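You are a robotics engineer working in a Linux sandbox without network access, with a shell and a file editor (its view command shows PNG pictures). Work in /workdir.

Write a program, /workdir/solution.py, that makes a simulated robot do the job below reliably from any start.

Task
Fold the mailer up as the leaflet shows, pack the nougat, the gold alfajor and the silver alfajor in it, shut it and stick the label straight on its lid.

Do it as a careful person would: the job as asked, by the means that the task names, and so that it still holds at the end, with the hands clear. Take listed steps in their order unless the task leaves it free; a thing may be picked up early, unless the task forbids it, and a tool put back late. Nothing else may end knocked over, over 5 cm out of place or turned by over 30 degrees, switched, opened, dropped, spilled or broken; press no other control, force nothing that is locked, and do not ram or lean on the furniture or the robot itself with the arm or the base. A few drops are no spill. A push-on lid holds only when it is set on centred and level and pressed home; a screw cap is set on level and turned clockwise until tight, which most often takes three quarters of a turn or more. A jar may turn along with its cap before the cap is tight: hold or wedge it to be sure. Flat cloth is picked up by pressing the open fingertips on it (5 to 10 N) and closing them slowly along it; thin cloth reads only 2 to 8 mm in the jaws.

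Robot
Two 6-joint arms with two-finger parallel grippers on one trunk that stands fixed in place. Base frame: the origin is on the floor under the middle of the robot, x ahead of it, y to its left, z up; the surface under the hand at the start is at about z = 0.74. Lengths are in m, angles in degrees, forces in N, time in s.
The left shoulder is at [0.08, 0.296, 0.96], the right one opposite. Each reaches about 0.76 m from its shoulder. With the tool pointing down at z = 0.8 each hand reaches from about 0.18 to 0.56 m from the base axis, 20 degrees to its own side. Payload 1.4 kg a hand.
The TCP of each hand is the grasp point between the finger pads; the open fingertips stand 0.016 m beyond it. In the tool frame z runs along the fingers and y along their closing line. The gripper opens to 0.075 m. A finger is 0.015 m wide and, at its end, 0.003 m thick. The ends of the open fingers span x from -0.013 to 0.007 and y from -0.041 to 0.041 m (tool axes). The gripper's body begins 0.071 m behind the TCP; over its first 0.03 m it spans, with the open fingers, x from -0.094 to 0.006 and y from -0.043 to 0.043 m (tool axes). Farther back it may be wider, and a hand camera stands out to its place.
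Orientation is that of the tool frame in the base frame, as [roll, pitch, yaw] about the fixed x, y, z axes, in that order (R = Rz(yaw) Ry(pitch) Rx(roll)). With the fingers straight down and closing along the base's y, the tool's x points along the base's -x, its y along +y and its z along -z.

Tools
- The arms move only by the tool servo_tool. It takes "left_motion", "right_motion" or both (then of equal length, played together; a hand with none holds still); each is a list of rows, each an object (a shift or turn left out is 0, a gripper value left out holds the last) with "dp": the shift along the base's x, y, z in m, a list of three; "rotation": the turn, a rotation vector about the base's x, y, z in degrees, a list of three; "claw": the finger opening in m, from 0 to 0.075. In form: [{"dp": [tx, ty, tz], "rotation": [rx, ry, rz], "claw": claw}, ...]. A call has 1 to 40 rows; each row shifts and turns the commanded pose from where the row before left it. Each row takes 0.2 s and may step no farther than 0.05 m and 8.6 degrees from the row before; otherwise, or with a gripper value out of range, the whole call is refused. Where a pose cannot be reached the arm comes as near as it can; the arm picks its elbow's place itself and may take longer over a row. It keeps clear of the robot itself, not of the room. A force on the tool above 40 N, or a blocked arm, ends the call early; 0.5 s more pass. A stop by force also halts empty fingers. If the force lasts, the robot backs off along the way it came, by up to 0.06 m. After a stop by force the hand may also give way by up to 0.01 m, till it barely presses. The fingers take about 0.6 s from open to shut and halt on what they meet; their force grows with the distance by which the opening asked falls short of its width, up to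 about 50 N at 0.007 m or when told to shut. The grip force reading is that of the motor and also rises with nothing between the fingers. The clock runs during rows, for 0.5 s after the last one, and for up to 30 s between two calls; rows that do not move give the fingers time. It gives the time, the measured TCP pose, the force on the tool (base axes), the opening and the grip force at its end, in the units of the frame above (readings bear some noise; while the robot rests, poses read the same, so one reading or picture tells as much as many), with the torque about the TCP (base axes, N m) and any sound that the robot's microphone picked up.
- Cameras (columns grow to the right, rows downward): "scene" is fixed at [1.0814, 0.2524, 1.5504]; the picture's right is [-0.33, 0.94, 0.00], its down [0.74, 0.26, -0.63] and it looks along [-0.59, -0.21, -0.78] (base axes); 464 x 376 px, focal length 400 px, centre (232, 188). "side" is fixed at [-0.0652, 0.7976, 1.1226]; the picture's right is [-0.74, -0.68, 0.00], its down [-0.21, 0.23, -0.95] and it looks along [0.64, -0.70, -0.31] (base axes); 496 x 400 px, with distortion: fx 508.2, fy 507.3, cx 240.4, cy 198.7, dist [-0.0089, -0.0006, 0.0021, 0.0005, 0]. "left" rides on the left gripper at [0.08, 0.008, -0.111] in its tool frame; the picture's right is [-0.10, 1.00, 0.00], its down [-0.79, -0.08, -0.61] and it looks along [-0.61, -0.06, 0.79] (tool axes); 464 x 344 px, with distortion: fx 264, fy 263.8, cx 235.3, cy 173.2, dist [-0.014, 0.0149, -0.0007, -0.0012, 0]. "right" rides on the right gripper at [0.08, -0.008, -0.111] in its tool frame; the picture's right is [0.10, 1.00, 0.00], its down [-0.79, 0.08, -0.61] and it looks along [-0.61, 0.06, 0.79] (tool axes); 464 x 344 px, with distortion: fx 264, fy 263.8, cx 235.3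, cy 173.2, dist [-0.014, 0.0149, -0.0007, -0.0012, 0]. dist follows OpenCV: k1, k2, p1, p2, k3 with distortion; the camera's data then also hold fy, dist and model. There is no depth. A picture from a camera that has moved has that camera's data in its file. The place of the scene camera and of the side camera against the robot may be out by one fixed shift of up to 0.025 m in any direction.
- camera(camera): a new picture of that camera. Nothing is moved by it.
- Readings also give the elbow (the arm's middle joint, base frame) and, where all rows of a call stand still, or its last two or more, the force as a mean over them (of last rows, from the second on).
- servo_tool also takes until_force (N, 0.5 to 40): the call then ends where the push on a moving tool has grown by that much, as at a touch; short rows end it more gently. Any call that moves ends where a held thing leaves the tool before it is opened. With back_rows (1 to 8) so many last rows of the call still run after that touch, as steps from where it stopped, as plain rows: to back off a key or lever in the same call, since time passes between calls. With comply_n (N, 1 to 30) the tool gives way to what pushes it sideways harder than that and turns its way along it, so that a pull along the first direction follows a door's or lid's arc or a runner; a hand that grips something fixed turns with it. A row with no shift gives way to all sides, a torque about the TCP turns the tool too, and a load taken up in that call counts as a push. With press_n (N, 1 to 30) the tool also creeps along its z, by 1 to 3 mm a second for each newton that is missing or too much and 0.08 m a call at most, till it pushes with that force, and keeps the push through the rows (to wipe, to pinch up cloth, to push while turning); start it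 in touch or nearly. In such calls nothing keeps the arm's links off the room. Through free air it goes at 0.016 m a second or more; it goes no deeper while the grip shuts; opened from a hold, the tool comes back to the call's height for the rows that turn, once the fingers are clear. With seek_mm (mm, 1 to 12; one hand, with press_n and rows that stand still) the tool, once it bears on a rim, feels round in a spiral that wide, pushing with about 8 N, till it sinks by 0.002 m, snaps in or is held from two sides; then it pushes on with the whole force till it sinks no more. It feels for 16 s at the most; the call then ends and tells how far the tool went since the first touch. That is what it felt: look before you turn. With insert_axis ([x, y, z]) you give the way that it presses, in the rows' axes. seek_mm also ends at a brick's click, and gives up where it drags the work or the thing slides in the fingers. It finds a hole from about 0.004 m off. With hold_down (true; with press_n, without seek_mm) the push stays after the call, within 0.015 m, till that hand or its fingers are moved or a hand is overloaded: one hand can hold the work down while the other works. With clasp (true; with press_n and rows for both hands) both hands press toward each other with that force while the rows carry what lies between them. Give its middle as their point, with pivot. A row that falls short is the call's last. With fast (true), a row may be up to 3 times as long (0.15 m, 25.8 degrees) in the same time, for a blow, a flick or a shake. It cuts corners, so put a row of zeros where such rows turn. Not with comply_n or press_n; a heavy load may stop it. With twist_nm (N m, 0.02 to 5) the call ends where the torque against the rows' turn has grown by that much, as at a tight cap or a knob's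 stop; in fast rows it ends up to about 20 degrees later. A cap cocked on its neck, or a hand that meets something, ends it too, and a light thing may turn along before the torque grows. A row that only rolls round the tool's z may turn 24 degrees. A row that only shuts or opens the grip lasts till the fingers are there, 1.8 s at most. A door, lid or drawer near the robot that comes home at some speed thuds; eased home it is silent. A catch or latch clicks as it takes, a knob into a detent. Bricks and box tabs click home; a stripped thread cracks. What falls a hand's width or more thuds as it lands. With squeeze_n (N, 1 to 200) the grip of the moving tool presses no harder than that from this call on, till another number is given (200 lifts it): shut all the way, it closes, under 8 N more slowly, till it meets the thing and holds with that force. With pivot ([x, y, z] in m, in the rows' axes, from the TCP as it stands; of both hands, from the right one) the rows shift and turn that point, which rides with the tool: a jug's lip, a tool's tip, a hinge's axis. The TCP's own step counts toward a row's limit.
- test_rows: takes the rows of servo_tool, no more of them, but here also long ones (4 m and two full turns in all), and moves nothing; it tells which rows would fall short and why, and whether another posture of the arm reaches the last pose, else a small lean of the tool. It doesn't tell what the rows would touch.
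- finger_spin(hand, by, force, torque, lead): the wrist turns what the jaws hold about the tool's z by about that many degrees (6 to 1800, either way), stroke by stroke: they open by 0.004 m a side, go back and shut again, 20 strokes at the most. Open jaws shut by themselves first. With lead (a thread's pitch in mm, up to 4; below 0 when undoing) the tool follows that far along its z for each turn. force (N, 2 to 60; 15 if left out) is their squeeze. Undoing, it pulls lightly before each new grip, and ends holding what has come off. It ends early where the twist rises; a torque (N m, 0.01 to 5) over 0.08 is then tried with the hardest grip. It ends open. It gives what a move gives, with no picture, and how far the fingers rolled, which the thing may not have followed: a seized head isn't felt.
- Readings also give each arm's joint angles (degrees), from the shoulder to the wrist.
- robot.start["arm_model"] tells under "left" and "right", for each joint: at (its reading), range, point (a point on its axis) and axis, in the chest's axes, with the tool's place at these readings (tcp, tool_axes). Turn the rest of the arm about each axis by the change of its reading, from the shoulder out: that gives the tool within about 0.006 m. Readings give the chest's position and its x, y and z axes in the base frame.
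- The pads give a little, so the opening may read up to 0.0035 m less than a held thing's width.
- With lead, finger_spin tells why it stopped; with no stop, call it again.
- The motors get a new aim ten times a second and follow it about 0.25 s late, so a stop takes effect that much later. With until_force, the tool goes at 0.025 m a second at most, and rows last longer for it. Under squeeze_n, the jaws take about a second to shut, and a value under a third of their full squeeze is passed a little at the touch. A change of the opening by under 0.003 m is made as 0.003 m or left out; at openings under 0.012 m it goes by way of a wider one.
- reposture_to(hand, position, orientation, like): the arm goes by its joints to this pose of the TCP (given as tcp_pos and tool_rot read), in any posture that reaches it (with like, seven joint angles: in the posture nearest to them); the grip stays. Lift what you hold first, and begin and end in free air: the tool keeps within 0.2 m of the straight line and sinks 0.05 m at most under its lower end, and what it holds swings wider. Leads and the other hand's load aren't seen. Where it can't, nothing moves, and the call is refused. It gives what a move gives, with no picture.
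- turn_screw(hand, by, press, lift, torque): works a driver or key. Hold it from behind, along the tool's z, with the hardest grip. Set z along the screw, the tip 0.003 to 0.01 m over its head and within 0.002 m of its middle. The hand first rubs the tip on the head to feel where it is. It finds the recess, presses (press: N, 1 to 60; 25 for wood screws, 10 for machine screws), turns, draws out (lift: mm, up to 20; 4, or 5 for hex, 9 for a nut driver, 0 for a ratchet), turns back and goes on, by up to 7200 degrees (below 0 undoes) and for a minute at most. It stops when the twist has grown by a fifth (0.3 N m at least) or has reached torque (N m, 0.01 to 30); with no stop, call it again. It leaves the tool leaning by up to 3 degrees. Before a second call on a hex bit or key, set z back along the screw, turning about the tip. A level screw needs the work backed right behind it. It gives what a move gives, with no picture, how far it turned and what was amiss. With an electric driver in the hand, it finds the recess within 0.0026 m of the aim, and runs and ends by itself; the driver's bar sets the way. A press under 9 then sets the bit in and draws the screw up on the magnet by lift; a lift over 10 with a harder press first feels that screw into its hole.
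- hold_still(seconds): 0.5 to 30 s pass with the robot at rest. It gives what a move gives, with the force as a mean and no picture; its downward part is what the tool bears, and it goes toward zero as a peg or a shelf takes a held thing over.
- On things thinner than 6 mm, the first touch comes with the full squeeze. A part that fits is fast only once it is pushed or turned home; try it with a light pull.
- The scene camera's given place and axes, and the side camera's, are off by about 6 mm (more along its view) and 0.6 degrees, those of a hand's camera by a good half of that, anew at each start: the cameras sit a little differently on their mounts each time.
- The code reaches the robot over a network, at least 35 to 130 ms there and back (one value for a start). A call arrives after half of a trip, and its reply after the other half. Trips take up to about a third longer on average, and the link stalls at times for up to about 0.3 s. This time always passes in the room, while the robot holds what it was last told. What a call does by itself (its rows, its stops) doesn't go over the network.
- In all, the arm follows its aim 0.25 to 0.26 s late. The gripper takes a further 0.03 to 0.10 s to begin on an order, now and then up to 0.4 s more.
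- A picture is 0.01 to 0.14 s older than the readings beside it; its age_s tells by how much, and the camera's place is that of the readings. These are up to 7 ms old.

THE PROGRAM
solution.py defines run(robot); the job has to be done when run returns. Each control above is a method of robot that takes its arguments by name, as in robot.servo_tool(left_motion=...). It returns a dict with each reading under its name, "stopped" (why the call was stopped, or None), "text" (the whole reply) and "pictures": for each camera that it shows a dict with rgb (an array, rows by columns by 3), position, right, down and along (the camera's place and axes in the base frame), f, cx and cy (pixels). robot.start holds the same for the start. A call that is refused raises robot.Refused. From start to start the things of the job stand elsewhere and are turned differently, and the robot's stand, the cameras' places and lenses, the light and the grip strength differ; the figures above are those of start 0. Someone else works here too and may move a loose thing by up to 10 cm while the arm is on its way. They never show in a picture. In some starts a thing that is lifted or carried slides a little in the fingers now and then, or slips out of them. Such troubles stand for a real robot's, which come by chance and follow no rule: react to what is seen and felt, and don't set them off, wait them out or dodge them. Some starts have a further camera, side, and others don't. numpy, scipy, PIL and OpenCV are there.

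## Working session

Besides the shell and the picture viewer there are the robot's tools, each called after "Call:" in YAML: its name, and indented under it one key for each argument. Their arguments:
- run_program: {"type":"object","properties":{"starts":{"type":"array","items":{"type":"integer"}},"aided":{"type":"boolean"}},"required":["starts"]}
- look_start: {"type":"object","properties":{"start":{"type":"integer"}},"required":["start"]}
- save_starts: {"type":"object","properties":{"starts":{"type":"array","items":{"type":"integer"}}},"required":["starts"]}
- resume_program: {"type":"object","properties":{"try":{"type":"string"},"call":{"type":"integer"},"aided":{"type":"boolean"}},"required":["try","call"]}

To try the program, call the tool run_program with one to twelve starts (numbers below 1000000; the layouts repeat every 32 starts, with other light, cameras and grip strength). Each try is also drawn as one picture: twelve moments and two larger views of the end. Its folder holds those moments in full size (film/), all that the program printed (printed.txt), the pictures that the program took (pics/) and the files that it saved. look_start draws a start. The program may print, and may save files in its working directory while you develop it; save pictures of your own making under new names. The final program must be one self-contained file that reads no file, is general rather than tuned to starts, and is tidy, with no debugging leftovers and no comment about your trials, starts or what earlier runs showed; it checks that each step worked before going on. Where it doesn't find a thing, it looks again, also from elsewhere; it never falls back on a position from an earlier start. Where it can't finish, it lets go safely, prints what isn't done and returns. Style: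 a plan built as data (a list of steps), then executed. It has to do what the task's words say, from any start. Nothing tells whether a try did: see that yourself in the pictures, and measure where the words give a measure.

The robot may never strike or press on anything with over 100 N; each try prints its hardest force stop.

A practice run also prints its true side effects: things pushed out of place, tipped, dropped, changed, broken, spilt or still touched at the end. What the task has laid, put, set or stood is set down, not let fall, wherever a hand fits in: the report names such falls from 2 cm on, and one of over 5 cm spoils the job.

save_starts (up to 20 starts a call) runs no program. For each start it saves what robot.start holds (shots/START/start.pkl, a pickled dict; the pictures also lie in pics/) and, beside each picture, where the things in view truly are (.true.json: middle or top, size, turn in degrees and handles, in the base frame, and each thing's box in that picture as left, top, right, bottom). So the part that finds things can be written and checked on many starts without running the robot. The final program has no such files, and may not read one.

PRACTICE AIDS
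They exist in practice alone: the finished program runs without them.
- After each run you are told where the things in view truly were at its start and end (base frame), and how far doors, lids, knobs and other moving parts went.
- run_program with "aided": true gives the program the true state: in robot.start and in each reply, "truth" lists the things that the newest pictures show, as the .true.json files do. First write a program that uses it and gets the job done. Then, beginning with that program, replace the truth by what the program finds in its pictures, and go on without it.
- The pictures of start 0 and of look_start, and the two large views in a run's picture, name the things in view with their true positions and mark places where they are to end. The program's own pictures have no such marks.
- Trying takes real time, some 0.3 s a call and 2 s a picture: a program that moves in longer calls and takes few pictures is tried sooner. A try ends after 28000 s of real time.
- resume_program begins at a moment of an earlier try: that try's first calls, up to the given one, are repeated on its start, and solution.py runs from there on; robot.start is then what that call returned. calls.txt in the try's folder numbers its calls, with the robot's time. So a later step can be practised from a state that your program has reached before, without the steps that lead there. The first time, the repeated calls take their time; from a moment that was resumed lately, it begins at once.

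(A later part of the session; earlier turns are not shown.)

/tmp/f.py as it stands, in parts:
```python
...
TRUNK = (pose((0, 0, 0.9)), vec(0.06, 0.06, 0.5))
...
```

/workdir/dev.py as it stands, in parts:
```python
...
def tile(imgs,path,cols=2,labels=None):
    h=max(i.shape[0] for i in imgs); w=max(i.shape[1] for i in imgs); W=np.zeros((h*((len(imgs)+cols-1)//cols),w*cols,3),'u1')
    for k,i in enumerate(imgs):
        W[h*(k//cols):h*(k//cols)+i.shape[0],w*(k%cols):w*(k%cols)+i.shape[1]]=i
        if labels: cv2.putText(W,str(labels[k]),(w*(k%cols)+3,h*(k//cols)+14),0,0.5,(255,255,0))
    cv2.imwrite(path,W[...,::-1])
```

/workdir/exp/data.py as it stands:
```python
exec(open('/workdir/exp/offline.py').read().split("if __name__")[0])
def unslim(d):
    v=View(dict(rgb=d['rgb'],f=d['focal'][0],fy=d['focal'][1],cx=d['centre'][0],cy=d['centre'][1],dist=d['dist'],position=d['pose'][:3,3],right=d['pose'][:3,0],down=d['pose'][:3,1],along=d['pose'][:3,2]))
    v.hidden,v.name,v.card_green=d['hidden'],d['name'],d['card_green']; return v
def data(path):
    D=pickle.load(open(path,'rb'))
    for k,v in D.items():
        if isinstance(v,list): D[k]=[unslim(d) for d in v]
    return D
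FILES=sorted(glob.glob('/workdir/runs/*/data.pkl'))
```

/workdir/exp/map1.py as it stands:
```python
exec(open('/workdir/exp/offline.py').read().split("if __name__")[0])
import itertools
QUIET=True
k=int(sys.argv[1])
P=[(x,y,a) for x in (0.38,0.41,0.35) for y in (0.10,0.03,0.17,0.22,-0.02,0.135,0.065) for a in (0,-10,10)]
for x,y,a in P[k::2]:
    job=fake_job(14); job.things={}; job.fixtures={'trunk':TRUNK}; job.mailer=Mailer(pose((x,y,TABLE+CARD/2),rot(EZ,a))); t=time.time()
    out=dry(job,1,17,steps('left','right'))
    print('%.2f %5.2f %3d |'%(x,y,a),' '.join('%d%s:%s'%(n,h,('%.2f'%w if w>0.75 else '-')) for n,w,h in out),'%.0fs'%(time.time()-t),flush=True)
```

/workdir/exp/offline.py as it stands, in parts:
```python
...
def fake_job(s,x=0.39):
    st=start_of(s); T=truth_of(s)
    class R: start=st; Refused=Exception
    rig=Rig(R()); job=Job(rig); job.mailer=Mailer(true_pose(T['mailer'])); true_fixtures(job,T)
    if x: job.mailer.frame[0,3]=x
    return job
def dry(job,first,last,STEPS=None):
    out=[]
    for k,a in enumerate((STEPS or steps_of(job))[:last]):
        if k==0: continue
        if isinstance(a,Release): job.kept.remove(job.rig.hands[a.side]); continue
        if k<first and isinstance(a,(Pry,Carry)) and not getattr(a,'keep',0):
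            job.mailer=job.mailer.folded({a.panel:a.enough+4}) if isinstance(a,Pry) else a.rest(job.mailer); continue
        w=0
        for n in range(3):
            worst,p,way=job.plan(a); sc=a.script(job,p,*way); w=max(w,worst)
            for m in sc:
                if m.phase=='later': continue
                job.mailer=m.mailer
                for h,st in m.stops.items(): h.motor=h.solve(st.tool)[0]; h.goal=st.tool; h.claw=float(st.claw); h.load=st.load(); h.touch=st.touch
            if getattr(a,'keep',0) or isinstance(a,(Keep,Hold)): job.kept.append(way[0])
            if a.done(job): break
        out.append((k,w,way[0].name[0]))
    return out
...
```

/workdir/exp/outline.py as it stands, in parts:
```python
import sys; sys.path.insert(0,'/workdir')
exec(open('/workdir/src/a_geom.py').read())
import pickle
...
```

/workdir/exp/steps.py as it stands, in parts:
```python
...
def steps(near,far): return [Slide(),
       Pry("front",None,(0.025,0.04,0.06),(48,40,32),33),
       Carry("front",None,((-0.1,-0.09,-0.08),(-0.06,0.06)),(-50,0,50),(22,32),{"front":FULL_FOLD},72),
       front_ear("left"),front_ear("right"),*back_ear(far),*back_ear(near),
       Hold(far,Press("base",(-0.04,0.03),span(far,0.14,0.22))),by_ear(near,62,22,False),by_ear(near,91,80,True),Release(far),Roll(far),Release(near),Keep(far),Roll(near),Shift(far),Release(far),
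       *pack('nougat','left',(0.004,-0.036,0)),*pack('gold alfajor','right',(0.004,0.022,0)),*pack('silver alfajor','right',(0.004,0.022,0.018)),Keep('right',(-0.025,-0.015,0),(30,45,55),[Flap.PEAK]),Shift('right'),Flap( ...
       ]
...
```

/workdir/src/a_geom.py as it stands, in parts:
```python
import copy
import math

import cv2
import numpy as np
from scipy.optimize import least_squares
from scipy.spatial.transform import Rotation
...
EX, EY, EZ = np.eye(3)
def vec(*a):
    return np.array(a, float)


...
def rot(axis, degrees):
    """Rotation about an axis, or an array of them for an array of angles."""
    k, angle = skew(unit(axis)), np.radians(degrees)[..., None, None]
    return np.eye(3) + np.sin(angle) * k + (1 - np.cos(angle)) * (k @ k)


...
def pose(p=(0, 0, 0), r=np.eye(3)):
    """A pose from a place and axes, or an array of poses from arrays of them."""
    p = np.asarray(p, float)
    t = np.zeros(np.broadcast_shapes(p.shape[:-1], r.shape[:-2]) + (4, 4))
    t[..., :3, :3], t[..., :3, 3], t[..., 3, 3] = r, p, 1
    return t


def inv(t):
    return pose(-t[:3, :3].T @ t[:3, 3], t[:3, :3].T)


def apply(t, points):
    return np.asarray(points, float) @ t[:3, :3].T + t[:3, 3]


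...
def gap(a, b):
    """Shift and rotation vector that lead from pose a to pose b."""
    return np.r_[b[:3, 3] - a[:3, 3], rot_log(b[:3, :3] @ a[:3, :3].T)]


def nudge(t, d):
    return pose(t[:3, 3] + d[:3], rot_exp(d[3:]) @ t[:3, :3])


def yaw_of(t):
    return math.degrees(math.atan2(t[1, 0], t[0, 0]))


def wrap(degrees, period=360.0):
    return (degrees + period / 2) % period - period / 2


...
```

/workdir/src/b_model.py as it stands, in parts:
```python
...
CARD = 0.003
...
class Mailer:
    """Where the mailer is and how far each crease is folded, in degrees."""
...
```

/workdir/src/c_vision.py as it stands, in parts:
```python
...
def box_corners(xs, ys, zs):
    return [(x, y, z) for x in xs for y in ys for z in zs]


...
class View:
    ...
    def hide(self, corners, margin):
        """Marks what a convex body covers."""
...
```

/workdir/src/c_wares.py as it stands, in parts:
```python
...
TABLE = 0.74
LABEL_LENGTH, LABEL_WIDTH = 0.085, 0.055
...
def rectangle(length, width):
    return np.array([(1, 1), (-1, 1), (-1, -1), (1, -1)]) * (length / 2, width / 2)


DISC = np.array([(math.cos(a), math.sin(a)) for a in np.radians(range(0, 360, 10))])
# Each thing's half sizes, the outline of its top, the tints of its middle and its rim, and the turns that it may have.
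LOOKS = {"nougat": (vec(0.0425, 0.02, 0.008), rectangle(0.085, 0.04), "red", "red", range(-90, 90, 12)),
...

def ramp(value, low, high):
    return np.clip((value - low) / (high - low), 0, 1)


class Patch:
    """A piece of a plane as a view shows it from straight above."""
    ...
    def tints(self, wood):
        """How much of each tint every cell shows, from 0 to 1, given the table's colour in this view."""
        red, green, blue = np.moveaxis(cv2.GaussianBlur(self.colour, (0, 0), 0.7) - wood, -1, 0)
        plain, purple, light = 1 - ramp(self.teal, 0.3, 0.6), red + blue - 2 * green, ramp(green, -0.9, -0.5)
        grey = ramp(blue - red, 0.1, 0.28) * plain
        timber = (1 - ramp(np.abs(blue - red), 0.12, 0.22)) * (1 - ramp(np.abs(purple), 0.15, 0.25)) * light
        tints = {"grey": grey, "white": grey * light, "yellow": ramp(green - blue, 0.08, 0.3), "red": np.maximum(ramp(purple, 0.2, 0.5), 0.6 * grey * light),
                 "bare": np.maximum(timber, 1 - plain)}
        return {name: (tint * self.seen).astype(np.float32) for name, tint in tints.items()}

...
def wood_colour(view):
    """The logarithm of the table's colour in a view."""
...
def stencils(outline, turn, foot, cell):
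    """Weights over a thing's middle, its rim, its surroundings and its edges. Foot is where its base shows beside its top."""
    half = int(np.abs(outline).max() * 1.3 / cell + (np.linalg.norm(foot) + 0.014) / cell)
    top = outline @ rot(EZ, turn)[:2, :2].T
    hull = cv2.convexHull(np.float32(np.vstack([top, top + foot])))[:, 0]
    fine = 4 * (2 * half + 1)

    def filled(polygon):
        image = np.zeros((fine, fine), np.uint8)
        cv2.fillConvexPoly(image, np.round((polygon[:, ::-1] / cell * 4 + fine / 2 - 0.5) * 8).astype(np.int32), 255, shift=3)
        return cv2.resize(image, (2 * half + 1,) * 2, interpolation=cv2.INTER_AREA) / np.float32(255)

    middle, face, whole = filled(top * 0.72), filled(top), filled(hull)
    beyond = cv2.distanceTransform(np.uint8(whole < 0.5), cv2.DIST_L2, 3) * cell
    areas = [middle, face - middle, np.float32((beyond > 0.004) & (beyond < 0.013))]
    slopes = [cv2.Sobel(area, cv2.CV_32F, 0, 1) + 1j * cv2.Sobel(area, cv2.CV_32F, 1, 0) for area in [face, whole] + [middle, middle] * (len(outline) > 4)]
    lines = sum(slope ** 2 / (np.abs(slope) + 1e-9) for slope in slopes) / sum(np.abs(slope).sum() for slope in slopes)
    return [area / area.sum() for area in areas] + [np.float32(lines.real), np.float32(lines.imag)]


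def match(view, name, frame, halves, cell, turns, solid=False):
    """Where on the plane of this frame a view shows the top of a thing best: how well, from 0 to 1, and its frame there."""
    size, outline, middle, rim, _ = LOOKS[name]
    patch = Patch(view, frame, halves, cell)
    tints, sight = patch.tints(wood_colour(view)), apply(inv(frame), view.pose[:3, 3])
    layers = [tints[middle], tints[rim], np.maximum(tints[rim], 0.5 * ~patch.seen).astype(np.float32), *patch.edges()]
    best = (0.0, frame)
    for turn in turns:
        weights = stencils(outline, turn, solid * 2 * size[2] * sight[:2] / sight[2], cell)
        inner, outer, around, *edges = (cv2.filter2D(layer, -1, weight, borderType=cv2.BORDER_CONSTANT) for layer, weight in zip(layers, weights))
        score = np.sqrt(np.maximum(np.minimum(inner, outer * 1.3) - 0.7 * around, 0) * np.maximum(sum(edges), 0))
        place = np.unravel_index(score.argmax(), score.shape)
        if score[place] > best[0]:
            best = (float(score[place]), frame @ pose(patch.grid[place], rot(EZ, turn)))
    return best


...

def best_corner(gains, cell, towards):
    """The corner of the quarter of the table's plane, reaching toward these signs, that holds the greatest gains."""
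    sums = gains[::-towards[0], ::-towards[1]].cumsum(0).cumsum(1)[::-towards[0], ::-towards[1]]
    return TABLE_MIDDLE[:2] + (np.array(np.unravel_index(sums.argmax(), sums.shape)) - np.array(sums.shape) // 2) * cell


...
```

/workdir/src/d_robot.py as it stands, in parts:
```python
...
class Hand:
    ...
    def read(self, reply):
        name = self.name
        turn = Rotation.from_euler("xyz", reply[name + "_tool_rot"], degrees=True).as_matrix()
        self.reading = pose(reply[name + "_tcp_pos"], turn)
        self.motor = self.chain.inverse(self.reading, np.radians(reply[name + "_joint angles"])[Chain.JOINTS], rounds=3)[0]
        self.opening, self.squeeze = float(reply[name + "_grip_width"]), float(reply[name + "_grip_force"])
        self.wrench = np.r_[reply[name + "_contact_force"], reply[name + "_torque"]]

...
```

```bash
cd /workdir; python3 - <<'E'
s=open('src/c_wares.py').read()
a=s.index('# Each thing\'s half sizes'); b=s.index('def ramp')
s=s[:a]+'''# Each thing's half sizes, the outline and height of its top, the tints of its middle, its rim and its ground, and the turns that it may have.
Look = namedtuple("Look", "halves outline top middle rim ground turns")
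LOOKS = {"label": Look(vec(LABEL_LENGTH, LABEL_WIDTH, 0) / 2, rectangle(LABEL_LENGTH, LABEL_WIDTH), 0.075, "white", "white", "dark", range(-60, 61, 12)),
         "nougat": Look(vec(0.0425, 0.02, 0.008), rectangle(0.085, 0.04), 0.016, "red", "red", "bare", range(-90, 90, 15)),
         "gold alfajor": Look(vec(0.0275, 0.0275, 0.009), DISC * 0.025, 0.018, "grey", "yellow", "bare", (0,)),
         "silver alfajor": Look(vec(0.0275, 0.0275, 0.009), DISC * 0.025, 0.018, "grey", "grey", "bare", (0,))}


'''+s[b:]
s=s.replace('''"bare": np.maximum(timber, 1 - plain)}''','''"bare": np.maximum(timber, 1 - plain), "dark": (1 - ramp(green, -0.7, -0.4)) * plain * ramp(blue - red, 0.05, 0.2)}''')
a=s.index('def match(');b=s.index('def best_corner')
s=s[:a]+'''def likeness(view, look, frame, halves, cell, turns, solid=False):
    """How much each cell of a plane looks like the middle of a thing's top, from 0 to 1, for each turn; and how much of such a top shows."""
    patch = Patch(view, frame, halves, cell)
    tints, sight = patch.tints(wood_colour(view)), apply(inv(frame), view.pose[:3, 3])
    seen, scores = np.float32(patch.seen), []

    def summed(layer, weight):
        return cv2.filter2D(layer, -1, weight, borderType=cv2.BORDER_CONSTANT)

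    edges = patch.edges()
    for turn in turns:
        middle, rim, around, *lines = stencils(look.outline, turn, np.clip(solid * 2 * look.halves[2] * sight[:2] / sight[2], -0.03, 0.03), cell)
        colour = np.minimum(summed(tints[look.middle], middle), 1.3 * summed(tints[look.rim], rim)) - 0.7 * summed(tints[look.rim] + (1 - seen) / 2, around)
        outline = sum(summed(*pair) for pair in zip(edges, lines))
        scores.append(np.sqrt(np.maximum(colour, 0) * np.maximum(outline, 0)) * ramp(summed(tints[look.ground] + (1 - seen) / 3, around), 0.15, 0.5))
    return np.array(scores), ramp(summed(seen, (middle + rim) / 2), 0.75, 0.95), patch.grid


def spot(views, look, frame, halves):
    """Where on the plane of a frame, within these half sizes, the views agree on the top of a thing: how well, and its frame there."""
    total, count = 0, 0.3
    for view in views:
        scores, shown, grid = likeness(view, look, frame, np.add(halves, 0.06), 0.004, look.turns)
        total, count = total + shown * maximum_filter(scores, (1, 5, 5)), count + shown
    merit = uniform_filter(total / count * (np.abs(grid[..., :2]) <= halves).all(-1), (1, 3, 3))
    turn, *cell = np.unravel_index(merit.argmax(), merit.shape)
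    frame = frame @ pose(grid[tuple(cell)], rot(EZ, look.turns[turn]))
    shifts, weights = [np.zeros(6)], [1e-6]
    for view in views if merit.max() > 0.15 else ():
        found = frame
        for turns in ((-9, -6, -3, 0, 3, 6, 9), (-2, -1, 0, 1, 2)) if len(look.turns) > 1 else ((0,),):
            scores, shown, grid = likeness(view, look, found, (0.08, 0.08), 0.001, turns, True)
            scores *= np.linalg.norm(grid, axis=-1) < 0.022
            turn, *cell = np.unravel_index(scores.argmax(), scores.shape)
            found = found @ pose(grid[tuple(cell)], rot(EZ, turns[turn]))
            if scores.max() < 0.2:
                break
        shifts.append(gap(frame, found))
        weights.append((scores.max() / np.linalg.norm(view.pose[:3, 3] - frame[:3, 3])) ** 4)
    return float(merit.max()), nudge(frame, np.average(shifts, 0, weights))


'''+s[b:]
open('src/c_wares.py','w').write(s)
s=open('src/a_geom.py').read(); print(s[:400])
s=s.replace('import math\n','import math\nfrom collections import namedtuple\n').replace('from scipy.optimize','from scipy.ndimage import maximum_filter, uniform_filter\nfrom scipy.optimize')
open('src/a_geom.py','w').write(s)
E
cat > /tmp/t.py <<'E'
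import sys
exec(open('/workdir/exp/data.py').read())
cv2.setNumThreads(1)
ims=[];lab=[]
for f in FILES[int(sys.argv[1]):int(sys.argv[2])]:
    D=data(f); t=time.time(); s=f.split('_')[-1][:8]; out=s
    V=[v for k,v in enumerate(D['survey']) if k!=1]
    for name,look in LOOKS.items():
        T=D['truth'][name]; c=apply(D['to_mine'],T['centre'])
        def err(fr):
            e=np.linalg.norm((fr[:3,3]-c)[:2])*1e3
            return ('%.0f'%e+(',%.0f'%wrap(yaw_of(fr)-yaw_of(D['to_mine'])-T['yaw']-90*(name=='label'),180) if 'alf' not in name else '')) if e<25 else 'X'
        sc,fr=spot(V,look,pose((0.5,0,TABLE+look.top)),(0.33,0.54)); out+='  %s %.2f/%s'%(name[:4],sc,err(fr))
        if name in D: sc,fr=spot(D[name],look,pose((*c[:2],TABLE+look.top)),(0.13,0.13)); out+=' (%.2f/%s)'%(sc,err(fr))
        for v in V: v.hide(apply(pose((*c[:2],TABLE+look.top/2),rot(EZ,T['yaw'])),box_corners(*[(-h,h) for h in (*look.halves[:2],look.top/2)])) if name!='label' else apply(pose(c,rot(EZ,T['yaw']-90)),box_corners((-0.04,0.04),(-0.03,0.03),(-0.001,0))),0.002)
        sc,fr=spot(V,look,pose((0.5,0,TABLE+look.top)),(0.33,0.54)) if len(sys.argv)>3 else (0,0); out+=' [%.2f]'%sc
    print(out,'%.0f s'%(time.time()-t),flush=True)
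E
timeout 500 python3 /tmp/t.py 0 4 1; cat /tmp/map0 /tmp/map1
```

```text
import copy
import math

import cv2
import numpy as np
from scipy.optimize import least_squares
from scipy.spatial.transform import Rotation

# ---------------------------------------------------------------- geometry

EX, EY, EZ = np.eye(3)


def vec(*a):
    return np.array(a, float)


def unit(v):
    v = np.asarray(v, float)
    return v / max(np.linalg.norm(v), 1e-12)


def skew(v):
    retur
start104  labe 0.15/X [0.15]  noug 0.36/24,1 (0.42/8,0) [0.16]  gold 0.44/5 (0.18/3) [0.02]  silv 0.42/3 (0.36/4) [0.17] 72 s
start107  labe 0.16/3,-0 [0.14]  noug 0.40/8,-3 (0.25/8,-2) [0.17]  gold 0.41/3 (0.11/9) [0.03]  silv 0.43/3 (0.39/3) [0.17] 66 s
start112  labe 0.17/3,-0 [0.14]  noug 0.38/3,-1 (0.47/5,-0) [0.16]  gold 0.03/10 (0.34/5) [0.03]  silv 0.39/4 (0.42/4) [0.25] 67 s
start114  labe 0.35/9,0 [0.17]  noug 0.23/X (0.45/5,0) [0.18]  gold 0.39/10 (0.32/11) [0.00]  silv 0.39/10 (0.44/8) [0.14] 80 s
0.38  0.10   0 | 1l:- 2r:- 3l:- 4l:- 5l:- 6l:- 7l:- 8l:- 9r:- 10l:- 11l:- 13r:2.63 15r:- 16l:2.63 49s
0.38  0.10  10 | 1l:- 2l:- 3l:- 4l:- 5l:- 6l:- 7l:- 8l:- 9r:- 10l:- 11l:- 13r:2.62 15r:- 16l:2.66 82s
0.38  0.03 -10 | 1l:- 2r:0.78 3l:- 4l:- 5r:1.00 6l:1.66 7l:- 8l:0.84 9r:- 10l:- 11l:0.84 13r:2.67 15r:- 16l:2.62 155s
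0.38  0.10 -10 | 1l:- 2r:0.96 3l:- 4l:- 5l:- 6l:- 7l:- 8l:- 9r:- 10l:- 11l:- 13r:2.64 15r:- 16l:2.63 46s
0.38  0.03   0 | 1l:- 2l:- 3l:- 4l:- 5r:0.79 6r:1.64 7l:- 8l:1.14 9r:- 10l:- 11l:- 13r:2.63 15r:- 16l:2.62 121s
```

```bash
cd /workdir; pkill -f map1.py; cat > /tmp/t4.py <<'E'
exec(open('/workdir/exp/data.py').read())
ims=[];lab=[]
for f,name,vs in ((FILES[0],'label',(0,2,6)),(FILES[1],'label',(0,2,4)),(FILES[0],'gold alfajor',(9,)),(FILES[1],'gold alfajor',(9,)),(FILES[3],'nougat',(0,6))):
    D=data(f); look=LOOKS[name]; c=apply(D['to_mine'],D['truth'][name]['centre'])
    for k in vs:
        v=(D['survey']+D.get(name,[]))[k]; p=Patch(v,pose((*c[:2],TABLE+look.top)),(0.09,0.09),0.001); w=wood_colour(v); t=p.tints(w)
        im=(np.exp(p.colour)-8).clip(0,255)*(0.5+0.5*p.seen[...,None])
        ims+=[im[::-1,::-1].astype('u1'),(np.dstack([t[look.ground],t[look.middle],t[look.rim]])*255)[::-1,::-1].astype('u1')]; lab+=[v.name,'']
        print(name,k,np.exp(w).round(),(p.colour[140:150,80:100].mean((0,1))-w).round(2))
tile(ims,'/tmp/m.png',8,lab)
job=fake_job(14); job.things={}; job.fixtures={'trunk':TRUNK}; job.mailer=Mailer(pose((0.38,0.1,TABLE+CARD/2),rot(EZ,0)))
dry(job,11,14,steps('left','right'))
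E
python3 /tmp/t4.py 2>&1 | cut -c1-250
```

```text
label 0 [177. 139. 100.] [-0.53 -0.35 -0.06]
label 2 [198. 165. 120.] [-0.5  -0.34 -0.04]
label 6 [176. 149. 112.] [-0.56 -0.42 -0.16]
label 0 [188. 157. 118.] [-0.63 -0.47 -0.19]
label 2 [175. 147. 110.] [-0.63 -0.49 -0.24]
label 4 [163. 134.  97.] [-0.66 -0.52 -0.24]
gold alfajor 9 [177. 152. 116.] [-0.23 -0.24 -0.22]
gold alfajor 9 [161. 135. 105.] [-0.08 -0.07 -0.09]
nougat 0 [176. 142. 102.] [-0.01  0.03  0.09]
nougat 6 [188. 144.  99.] [0.09 0.15 0.23]
PLAN Hold  ['right'] cost 0.00 worst 0.00 1 hold u=0.0226 hold v=-0.212 hold heading=-18 hold pitch=9.87 hold roll=0.00226 call 0
PLAN Carry left back ear ['left', -1, 0] cost 2.17 worst 0.61 2 u=0.105 v=0.101 aim=-130 call 0
PLAN Roll  ['right', 30] cost 18.13 worst 0.86 3 low u=0.00881 u=0.025 low pitch=21.4 pitch=47 low roll=60 roll=46.4 call 0
PLAN Roll  ['right', 0] cost 55.91 worst 2.63 1 low u=-0.00848 u=0.0259 low pitch=30.2 pitch=46.3 low roll=43.2 roll=38.8 call 0
  key start ['right'] [(0.0, 0), (0.0, 0), (2.63, 3), (0.0, 0)] ['r:table']
  key tip ['right', 'left'] [(0.0, 0), (0.0, 0), (0.0, 0), (0.0, 0), (2.63, 3), (0.76, 26), (0.0, 0)] ['r:table', 'l:left front ear']
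PLAN Roll  ['right', 0] cost 55.64 worst 2.61 1 low u=-0.012 u=0.0255 low pitch=27.4 pitch=47 low roll=42.1 roll=44.9 call 0
  key start ['right'] [(0.0, 0), (0.0, 0), (2.61, 3), (0.0, 0)] ['r:table']
  key tip ['right', 'left'] [(0.0, 0), (0.0, 0), (0.0, 0), (0.0, 0), (2.61, 3), (0.76, 26), (0.0, 0)] ['r:table', 'l:left front ear']
```

View /tmp/m.png

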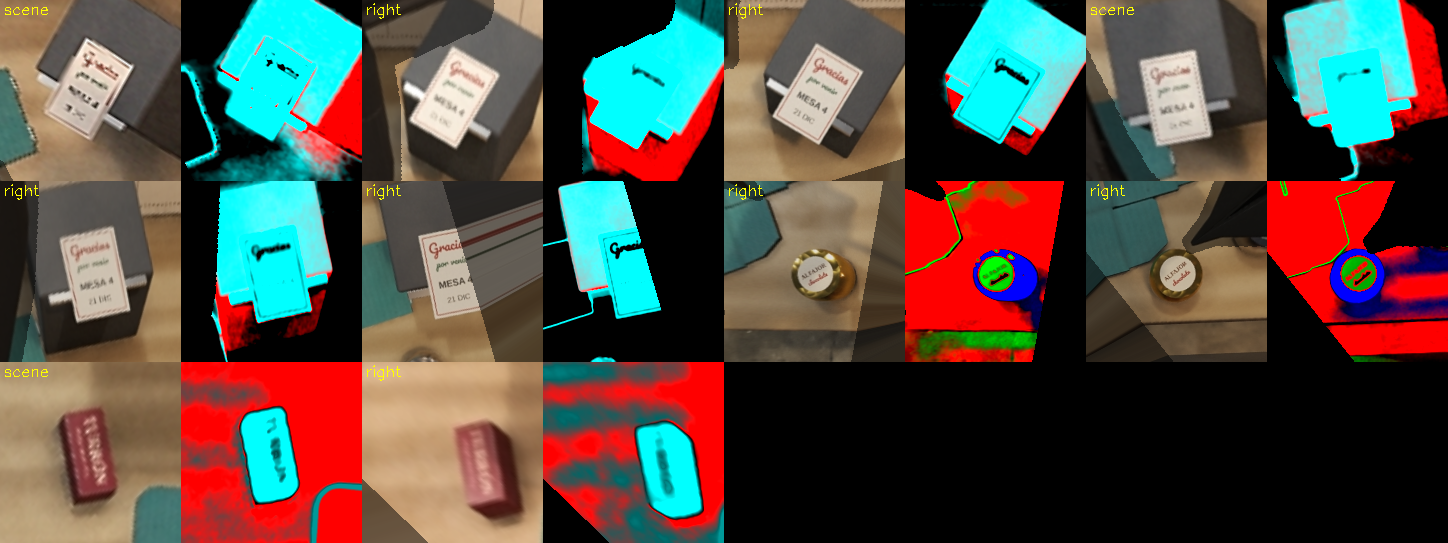

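```bash
cd /workdir; sed -i 's/if a.done(job): break/if isinstance(a,Roll) or a.done(job): break/' exp/offline.py
sed -i 's/^P=.*/P=[(x,y,a) for x in (0.385,0.415,0.355) for y in (0.10,0.17,0.22,0.06,0.135,0.0) for a in (0,-10,10)]/' exp/map1.py
export OMP_NUM_THREADS=1 OPENBLAS_NUM_THREADS=1; nohup nice python3 exp/map1.py 0 > /tmp/map0 2>&1 &
export OMP_NUM_THREADS=1 OPENBLAS_NUM_THREADS=1; nohup nice python3 exp/map1.py 1 > /tmp/map1 2>&1 &
python3 - <<'E'
s=open('src/c_wares.py').read()
s=s.replace('''"white": grey * light,''','''"white": grey * bright,''').replace('''"dark": (1 - ramp(green, -0.7, -0.4)) * plain * ramp(blue - red, 0.05, 0.2)''','''"dark": grey * (1 - bright)''')
s=s.replace('''0.6 * grey * light''','''0.6 * grey * bright''')
s=s.replace('''        grey = ramp(blue - red, 0.1, 0.28) * plain
''','''        grey, bright = ramp(blue - red, 0.1, 0.28) * plain, ramp(green, -0.28, -0.08)
''')
s=s.replace("(beyond > 0.004) & (beyond < 0.013)","(beyond > 0.003 + cell) & (beyond < 0.012 + 2 * cell)").replace("(np.linalg.norm(foot) + 0.014) / cell)","(np.linalg.norm(foot) + 0.014) / cell) + 2")
a=s.index('    shifts, weights = [np');b=s.index('def best_corner')
s=s[:a]+'''    shifts, weights, total, count = [np.zeros(6)], [1e-6], 0, 0.2
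    for view in views:
        found = frame
        for turns in ((-9, -6, -3, 0, 3, 6, 9), (-2, -1, 0, 1, 2)) if len(look.turns) > 1 else ((0,),):
            scores, shown, grid = likeness(view, look, found, (0.09, 0.09), 0.001, turns, True)
            scores *= np.linalg.norm(grid, axis=-1) < 0.022
            turn, *cell = np.unravel_index(scores.argmax(), scores.shape)
            found, shown = found @ pose(grid[tuple(cell)], rot(EZ, turns[turn])), shown[90, 90]
            if scores.max() < 0.2:
                break
        nearness = np.linalg.norm(view.pose[:3, 3] - frame[:3, 3]) ** -1
        total, count = total + shown * scores.max(), count + shown
        shifts.append(gap(frame, found))
        weights.append((shown + 0.01) * (scores.max() * nearness) ** 4)
    return float(total / count), nudge(frame, np.average(shifts, 0, weights))


'''+s[b:]
s=s.replace('''    seen, scores = np.float32(patch.seen), []
''','''    seen, scores = np.float32(patch.seen), []
    if not seen.any():
        return np.zeros((len(turns), *seen.shape)), seen, patch.grid
''')
open('src/c_wares.py','w').write(s)
E
timeout 500 python3 /tmp/t.py 0 3 1; sed -n 1,130p src/j_shut.py
```

```text
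start104  labe 0.80/5,0 [0.14]  noug 0.39/24,1 (0.63/8,0) [0.18]  gold 0.67/5 (0.52/3) [0.03]  silv 0.63/3 (0.47/4) [0.23] 69 s
start107  labe 0.79/5,0 [0.23]  noug 0.59/8,-3 (0.43/8,-2) [0.28]  gold 0.67/3 (0.43/2) [0.05]  silv 0.63/3 (0.63/3) [0.25] 68 s
start112  labe 0.76/3,-0 [0.19]  noug 0.59/3,-1 (0.63/5,-0) [0.21]  gold 0.04/12 (0.67/5) [0.05]  silv 0.55/4 (0.53/4) [0.27] 68 s


# ---------------------------------------------------------------- shutting the lid

LONG_DWELL = 14.0


class Shift:
    """The hand that keeps hold of the finished box takes it to where both hands can work on it."""

    tries = 2

    def __init__(self, side):
        self.side = side

    def done(self, job):
        off = gap(job.mailer.frame, job.place_for_box())
        return np.linalg.norm(off[:3]) < 0.015 and abs(off[5]) < 0.08

    def perform(self, job):
        hand, motion = job.rig.hands[self.side], job.place_for_box() @ inv(job.mailer.frame)
        held, before = hand.held(), hand.tool()
        light = held.but(force=NO_FORCE)
        job.rig.move({hand: [light, light.but(EZ * 0.003), light.carried(motion).but(EZ * 0.003), light.carried(motion), held.carried(motion)]}, 0.08, jaws=False)
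        job.follow(hand.tool() @ inv(before))
        job.look(shift=0.015, turn=4, reach=32)


class Flap:
    """Creases the tuck flap in a pinch from the side. The lid leans back meanwhile, which leaves the wrist more of a turn."""

    tries, PEAK, OPENING = 3, {"lid": -11.0, "flap": 98.0}, 0.026

    def done(self, job):
        return job.mailer["flap"] > 45

    def ways(self, job):
        return [(job.other(job.kept[0]), flip) for flip in (1, -1)]

    def ranges(self, job, hand, flip):
        return {"u": (0.272, 0.28, 0.284), "v": (-0.045, 0.045), "aim": (110, 250)}

    def script(self, job, p, hand, flip):
        mailer = job.mailer
        peak, rest = mailer.folded(self.PEAK), mailer.folded({"lid": 0, "flap": set_after(self.PEAK["flap"])})

        def grip(shape, claw=0.0):
            return Stop(pinching(shape, "flap", p["u"], p["v"], p["aim"], flip), claw, touch=("flap",))

        around, loose = grip(mailer, self.OPENING), grip(rest, self.OPENING)
        return [Moment("start", mailer, {hand: around.back(0.04)}), Moment("around", mailer, {hand: around}), Moment("shut", mailer, {hand: grip(mailer)}),
                *(Moment("fold", shape, {hand: grip(shape)}) for shape in shapes_between(mailer, peak, 28)),
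                *(Moment("ease", shape, {hand: grip(shape)}) for shape in shapes_between(peak, rest, 28)),
                Moment("leave", rest, {hand: loose}), Moment("leave", rest, {hand: loose.back(0.04)})]

    def run(self, job, script, hand, flip):
        script, rig = script(), job.rig
        job.play(script, "around", 0.06)
        job.play(script, "shut", 0.02)
        rig.grip(hand, 0.0)
        trace("  opening", hand.opening)  #dev
        if 0.001 < hand.opening < 0.005:
            job.play(script, "fold", 0.08)
            rig.wait(LONG_DWELL)
            show_move(job, "dwell", [hand])  #dev
            job.play(script, "ease", 0.1)
            rig.grip(hand, self.OPENING)
            job.play(script, "leave", 0.08)
            job.mailer = script[-1].mailer
        else:
            rig.move({hand: [stop_of(script, "around", hand), script[0].stops[hand]]}, 0.08)
        job.look({"flap": range(0, 90, 10), "lid": range(-10, 40, 8)}, shift=0.01, turn=3, reach=24)


WINGS = tuple(side + " wing" for side in SIDES)


class Wings:
    """Each hand pinches a wing, and together they crease them."""

    tries, PEAK, OPENING = 3, 85.0, 0.024

    def done(self, job):
        return min(job.mailer[wing] for wing in WINGS) > 30

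    def ways(self, job):
        return [()]

    def ranges(self, job):
        return {side + " " + name: span for side in SIDES for name, span in {"u": (0.185, 0.19, 0.196), "aim": (105, 170)}.items()}

    def script(self, job, p):
        mailer = job.mailer

        def moment(phase, shape, claw=0.0, back=0.0):
            return Moment(phase, shape, {job.rig.hands[side]: Stop(pinching(shape, side + " wing", p[side + " u"], s * 0.114, -s * p[side + " aim"], -s), claw,
                                                                   touch=(side + " wing", side + " wing root")).back(back) for side, s in SIDES.items()})

        peak, rest = (mailer.folded({"lid": 0, **dict.fromkeys(WINGS, angle)}) for angle in (self.PEAK, set_after(self.PEAK)))
        return [moment("start", mailer, self.OPENING, 0.04), moment("around", mailer, self.OPENING), moment("shut", mailer),
                *(moment("fold", shape) for shape in shapes_between(mailer, peak, 50)), *(moment("ease", shape) for shape in shapes_between(peak, rest, 50)),
                moment("leave", rest, self.OPENING), moment("leave", rest, self.OPENING, 0.04)]

    def run(self, job, script):
        script, rig, hands = script(), job.rig, list(job.rig.hands.values())
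        job.play(script, "around", 0.06)
        job.play(script, "shut", 0.02)
        rig.wait(0.6)
        trace("  opening", [hand.opening for hand in hands])  #dev
        if all(0.001 < hand.opening < 0.005 for hand in hands):
            job.play(script, "fold", 0.08)
            rig.wait(LONG_DWELL)
            show_move(job, "dwell", hands)  #dev
            job.play(script, "ease", 0.1)
            job.play(script, "leave", 0.05)
            job.mailer = script[-1].mailer
        else:
            rig.move({hand: [stop_of(script, "around", hand), script[0].stops[hand]] for hand in hands}, 0.08)
        job.look(dict.fromkeys(WINGS, range(0, 70, 10)), shift=0.01, turn=3, reach=24)


class Enter:
    """From either side, a fingertip presses the wing in while the other finger gets behind the lid.
    The hands then lower the lid till the wings are well inside the walls."""

    tries, PEAK, LID = 3, 106.0, 54.0

    def done(self, job):
        return min(job.mailer[wing] for wing in WINGS) > 62 and job.mailer["lid"] > 18
```

```bash
cd /workdir; cat /tmp/map0 /tmp/map1 | sort; sed -n 130,244p src/j_shut.py; grep -h "look" runs/05[0-9]_start14/printed.txt runs/06[0-6]_start14/printed.txt | cut -c1-110 | awk 'NR%3==0' | head -40
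```

```text
0.39  0.10   0 | 1l:- 2r:- 3l:- 4l:- 5l:- 6l:- 7l:- 8l:- 9r:- 10l:- 11l:- 13r:0.82 15r:- 16l:1.17 78s
0.39  0.10  10 | 1l:- 2l:0.78 3l:- 4l:- 5l:- 6l:- 7l:- 8l:- 9r:- 10l:- 11l:- 13r:0.86 15r:- 16l:1.19 91s
0.39  0.10 -10 | 1r:- 2r:0.77 3l:- 4l:- 5l:- 6l:- 7l:- 8l:- 9r:- 10l:- 11l:0.76 13r:0.93 15r:- 16l:0.97 74s
0.39  0.17   0 | 1l:- 2r:- 3l:- 4l:- 5l:- 6l:- 7l:- 8l:- 9r:- 10l:- 11l:- 13r:0.86 15r:- 16l:0.86 73s
0.39  0.17  10 | 1l:- 2l:- 3l:- 4l:- 5l:- 6l:- 7l:- 8l:- 9r:- 10l:- 11l:- 13r:0.82 15r:- 16l:0.95 63s
0.39  0.17 -10 | 1r:- 2r:- 3l:- 4l:- 5l:- 6l:- 7l:- 8l:- 9r:- 10l:- 11l:- 13r:0.87 15r:- 16l:0.82 53s

    def ways(self, job):
        return [()]

    def ranges(self, job):
        return {"aim": (95, 115, 135)}

    def script(self, job, p):
        mailer = job.mailer

        def moment(phase, lid, wing, force, off=0.0, behind=0.008):
            shape, stops = mailer.folded({"lid": lid, **{name: max(wing, mailer[name]) for name in WINGS}}), {}
            for side, s in SIDES.items():
                angle, reach = math.radians(shape[side + " wing"]), np.interp(lid, (30, self.LID), (0.04, 0.032))
                v = 0.0723 + reach * math.cos(angle) + CARD / 2 * math.sin(angle) + off
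                fore, rear = reach * math.sin(angle), -CARD / 2 - behind
                tool = pinching(shape, "lid", 0.196, s * v, -s * p["aim"], -s) @ pose((-0.007, -s * (fore + rear) / 2, 0))
                push = force * (-s * mailer.frame[:3, 1] + lid / 90 * shape.poses()[INDEX["lid"], :3, 2])
                stops[job.rig.hands[side]] = Stop(tool, fore - rear, push, ("lid", side + " wing", side + " wing root"))
            return Moment(phase, shape, stops)

        lid = mailer["lid"]
        return [moment("start", lid, 0, 0, 0.04), moment("near", lid, 0, 0, 0.008), moment("fold", lid, 0, 0),
                *(moment("fold", 2, wing, force) for wing, force in ((65, 0.7), (85, 1.5), (self.PEAK, 2))),
                *(moment("lower", angle, self.PEAK, 2, 0, 0) for angle in np.linspace(2, self.LID, 5)),
                moment("leave", self.LID, 90, 0, 0.012, 0.004), moment("leave", self.LID, 90, 0, 0.04, 0.004)]

    def run(self, job, script):
        script, hands = script(), list(job.rig.hands.values())
        job.play(script, "near", 0.06)
        job.play(script, "fold", 0.04)
        job.play(script, "lower", 0.06)
        job.rig.wait(LONG_DWELL)
        show_move(job, "dwell", hands)  #dev
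        job.play(script, "leave", 0.06)
        job.mailer = script[-1].mailer.folded({"lid": set_after(self.LID), **dict.fromkeys(WINGS, 85)})
        job.look({"lid": range(0, 50, 8)}, shift=0.01, turn=3, reach=24)


class Tuck:
    """One hand bears down on a side wall with one finger and rolls over it, so that its other finger sets the lid's angle.
    A finger of the other hand sweeps the flap's edge inward and dips in behind the front wall as a shoehorn."""

    tries, OPENING, SPAN, PRESS = 3, 0.04, 0.072, 12.0
    # Phase, lid, flap and the push on the lid; the shoehorn's place before and above the front wall's top, its tilt and its push.
    COURSE = [("hold", 51, 45, 1.2, 0.062, 0.030, -3, 0.0), ("sweep", 51, 45, 1.2, 0.045, 0.030, -3, 0.0), ("sweep", 49, 66, 1.8, 0.035, 0.020, 0, 2.4),
              ("sweep", 45, 85, 2.0, 0.020, 0.012, 2, 3.4), ("sweep", 42, 100, 2.0, 0.005, 0.008, 4, 3.7), ("sweep", 42, 117, 2.0, -0.015, 0.008, 8, 3.9),
              ("dip", 46, 114, 2.5, -0.015, -0.014, 14, 2.6), ("enter", 58, 112, 4.5, -0.014, -0.013, 24, 2.4), ("enter", 68, 112, 4.5, -0.014, -0.011, 28, 2.2),
              ("out", 68, 104, 4.5, -0.006, 0.004, 28, 0.0), ("out", 68, 100, 4.5, 0.025, 0.035, 28, 0.0)]

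    def done(self, job):
        return job.mailer["lid"] > 85

    def ways(self, job):
        return [(hand, job.other(hand)) for hand in job.rig.hands.values()]

    def ranges(self, job, guide, holder):
        return {"v": sorted(holder.side * v for v in (0.0, 0.03, 0.032)), "lean": (0, 10, 35), "pitch": (2, 5, 25), "heading": (0, 28)}

    def script(self, job, p, guide, holder):
        mailer, side = job.mailer, holder.side
        frame = mailer.frame[:3, :3]
        foot, slant = vec(0.007, side * (self.SPAN / 2 + 0.0015), TIP), np.sin(np.radians(p["heading"]))
        ahead = 0.036 - 0.05 * slant
        horn = np.stack(np.broadcast_arrays(np.clip(p["lean"] * 0.002, -0.007, 0.007), guide.side * (self.OPENING / 2 + 0.003), TIP), -1)

        def hold(lid, push=0.0, press=self.PRESS):
            slope = 1 / math.tan(math.radians(lid))
            rise = (ahead * slope + CARD / 2 * (math.hypot(1, slope) - 1)) / (self.SPAN + 0.003)
            roll = np.minimum(np.degrees(np.arctan(slant * slope) + np.arcsin(np.minimum(rise / np.hypot(1, slant * slope), 1))), 53)
            point = apply(mailer.frame, vec(HALF_DEPTH, side * 0.078, HEIGHT + CARD / 2) - scaled(ahead, EX))
            tool = tool_at(point, frame @ rot(EZ, -side * p["heading"]) @ rot(EX, -side * roll) @ facing(0, p["pitch"]), foot)
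            force = push * frame @ rot(EY, -lid) @ -EX - press * EZ
            return Stop(tool, self.SPAN, force, ("all",), foot * (1, 1 - 2 * push / (push + press + 1e-9), 1))

        def lead(out, up, tilt, push):
            point = apply(mailer.frame, np.stack(np.broadcast_arrays(-HALF_DEPTH - out, p["v"], HEIGHT + up), -1))
            tool = tool_at(point, frame @ rot(EY, -tilt) @ facing(-90 * guide.side, p["lean"]), horn)
            return Stop(tool, self.OPENING, push * frame @ rot(EY, 9 - tilt) @ EX, ("lid", "flap", "front"))

        course = [Moment(phase, mailer.folded({"lid": lid, "flap": flap}), {guide: lead(*rest), holder: hold(lid, push)}) for phase, lid, flap, push, *rest in self.COURSE]
        light, shut = hold(mailer["lid"] - 3, 0, 0), mailer.folded({"lid": 90, "flap": 90})
        return [Moment("start", mailer, {guide: course[0].stops[guide].but(-frame[:, 0] * 0.01), holder: light.but(EZ * 0.035)}),
                Moment("near", mailer, {holder: light.but(EZ * 0.006)}), Moment("hold", mailer, {holder: light}), Moment("hold", mailer, {holder: hold(mailer["lid"] - 3)}),
                *course, Moment("shut", shut.folded({"lid": 80}), {holder: hold(80, 5, 8)}), Moment("shut", shut, {holder: hold(90, 9, 5)}),
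                Moment("leave", shut, {holder: hold(90, 0, 0)}), Moment("leave", shut, {holder: hold(90, 0, 0).but(EZ * 0.06)})]

    def run(self, job, fresh, guide, holder):
        script, rig = fresh(), job.rig
        job.play(script, "near", 0.06)
        rig.settle([holder], 0.001, 3)
        job.play(script, "hold", 0.04)
        job.play(script, "sweep", 0.03)
        for further in (0, 0.006, 0.012):
            inward = job.mailer.frame[:3, 0] * further
            rig.move({guide: stop_of(script, "sweep", guide).but(inward)}, 0.03)
            rig.settle([guide], 0.002, 2)
            show_move(job, "settled", [guide, holder])  #dev
            rig.move({guide: stop_of(script, "dip", guide).but(inward)}, 0.02)
            show_move(job, "dipped", [guide, holder])  #dev
            if guide.tool()[2, 3] < guide.goal[2, 3] + 0.011:
                break
        job.play(script, "enter", 0.04)
        job.play(script, "out", 0.05)
        job.mailer = job.mailer.folded({"lid": 68, "flap": 100})
        job.look({"lid": range(40, 80, 8), "flap": range(40, 110, 10)}, shift=0.01, turn=3)
        if job.mailer["flap"] > 85 and job.mailer["lid"] > 58:
            job.play(script, "shut", 0.04)
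            rig.wait(LONG_DWELL)
            show_move(job, "dwell", [holder])  #dev
            job.play(script, "leave", 0.06)
            job.mailer = job.mailer.folded({"lid": 90, "flap": 90})
        else:
            rig.move({holder: [holder.held().but(force=NO_FORCE), script[0].stops[holder]]}, 0.08)
        job.look({"lid": range(30, 90, 8), "flap": range(40, 100, 10)}, shift=0.01, turn=3, reach=24)
  look [(229, 293), (34, 71), (36, 54)] err -0.5 -0.7 -0.3 f 90/? b 90/? Lfe 86/81 Lbe 88/83 Rfe 90/90 Rbe 90/
  look [(153, 284), (2, 68), (20, 91)] err 0.5 -0.7 -0.1 f 90/? b 89/89 Lfe 89/89 Lbe 87/89 Lo -0/89 Lt -0/72 
  look [(75, 151), (48, 194), (43, 109)] err 1.2 -2.7 -1.7 f 91/90 b 87/90 lid -0/-4 Lfe 87/? Lbe 87/? Lt -0/3
  look [(71, 151), (62, 168), (29, 96)] err -2.3 -1.0 -0.2 f 90/88 b 90/90 Lfe 86/? Lbe 87/? Rfe 90/90 Rbe 90/
  look [(85, 109), (56, 62), (36, 100)] err -1.4 -0.9 -0.8 f 90/89 b 89/90 Lfe 90/? Lbe 90/? Lo 89/90 Lt 90/90
  look [(240, 338), (87, 169), (122, 173)] err -4.9 -5.2 -2.4 f 92/89 b 89/90 Lfe 90/90 Lbe 90/? Lo 84/90 Lt 9
  look [(2, 435), (24, 170), (21, 197)] err -103.8 -4.3 0.2 f 89/89 b 87/? lid 2/36 flap 31/1 Lfe 90/? Lbe 90/
  look [(0, 437), (20, 200), (24, 199)] err -106.3 -3.2 -0.0 f 89/90 b 86/? lid 5/37 flap 33/1 Lfe 90/? Lbe 90
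  look [(39, 41), (160, 213), (153, 168)] err 1.3 0.8 -0.9
  look [(253, 272), (113, 187), (56, 118)] err -1.3 -1.8 -0.4
  look [(307, 332), (104, 127), (40, 117)] err -1.2 -2.3 -0.8 lid 4/-1 flap -6/-1 Lt 85/90
  look [(211, 244), (109, 131), (70, 116)] err -2.0 1.3 -0.6 flap 54/55
  look [(204, 234), (101, 171), (69, 115)] err -1.2 -1.6 0.2 lid 3/1 flap 55/56 Lbe 86/? Lt 85/?
  look [(26, 53), (202, 260), (60, 117)] err -2.5 1.1 -0.4
  look [(94, 131), (218, 257), (71, 101)] err 2.6 -1.7 -0.5 flap 50/46
  look [(98, 148), (105, 134), (75, 106)] err 0.9 -1.8 -0.3 flap 43/? Lo 98/90 Llidw 3/1
  look [(106, 146), (250, 299), (211, 278)] err 0.5 -0.8 0.6 b 85/? lid 10/? flap 43/? Lo 95/90 Llidw 6/1 Rlid
  look [(144, 159), (117, 147), (104, 127)] err -0.3 -2.3 -0.6 flap 47/44 Llidw 45/47 Rt 86/89 Rlidw 44/48
  look [(105, 141), (241, 314), (207, 285)] err -0.9 -0.2 0.4 f 94/? b 85/? lid 6/? flap 48/? Lo 97/90 Llidw 2
  look [(147, 159), (116, 139), (99, 123)] err -0.4 -2.1 -0.6 flap 48/44 Llidw 45/47 Rt 86/89 Rlidw 44/48
  look [(90, 157), (114, 156), (65, 133)] err 0.2 0.7 0.4 lid 17/19 flap 47/45 Llidw 72/82 Rt 86/89 Rlidw 67/8
  look [(278, 310), (146, 152), (203, 219)] err -0.2 -4.3 -0.3 lid 34/34 flap 45/45 Llidw 85/88 Rt 86/89 Rlidw
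  look [(44, 181), (21, 139), (17, 178)] err 47.9 -10.3 6.9 lid 40/17 flap 39/83 Llidw 84/69 Rt 86/? Rlidw 85/
  look [(37, 247), (1, 85), (15, 144)] err 62.5 0.2 -2.9 lid 48/17 flap 83/44 Llidw 84/69 Rt 86/89 Rlidw 85/68
  look [(199, 231), (55, 78), (89, 111)] err -0.6 -2.0 1.1 b 94/91 lid 42/46 flap 63/58 Llidw 84/88 Rt 86/89 R
  look [(152, 160), (176, 223), (82, 89)] err -0.3 -2.7 -0.3 lid 70/70 flap 100/104 Llidw 87/89 Rt 86/89 Rlidw
```

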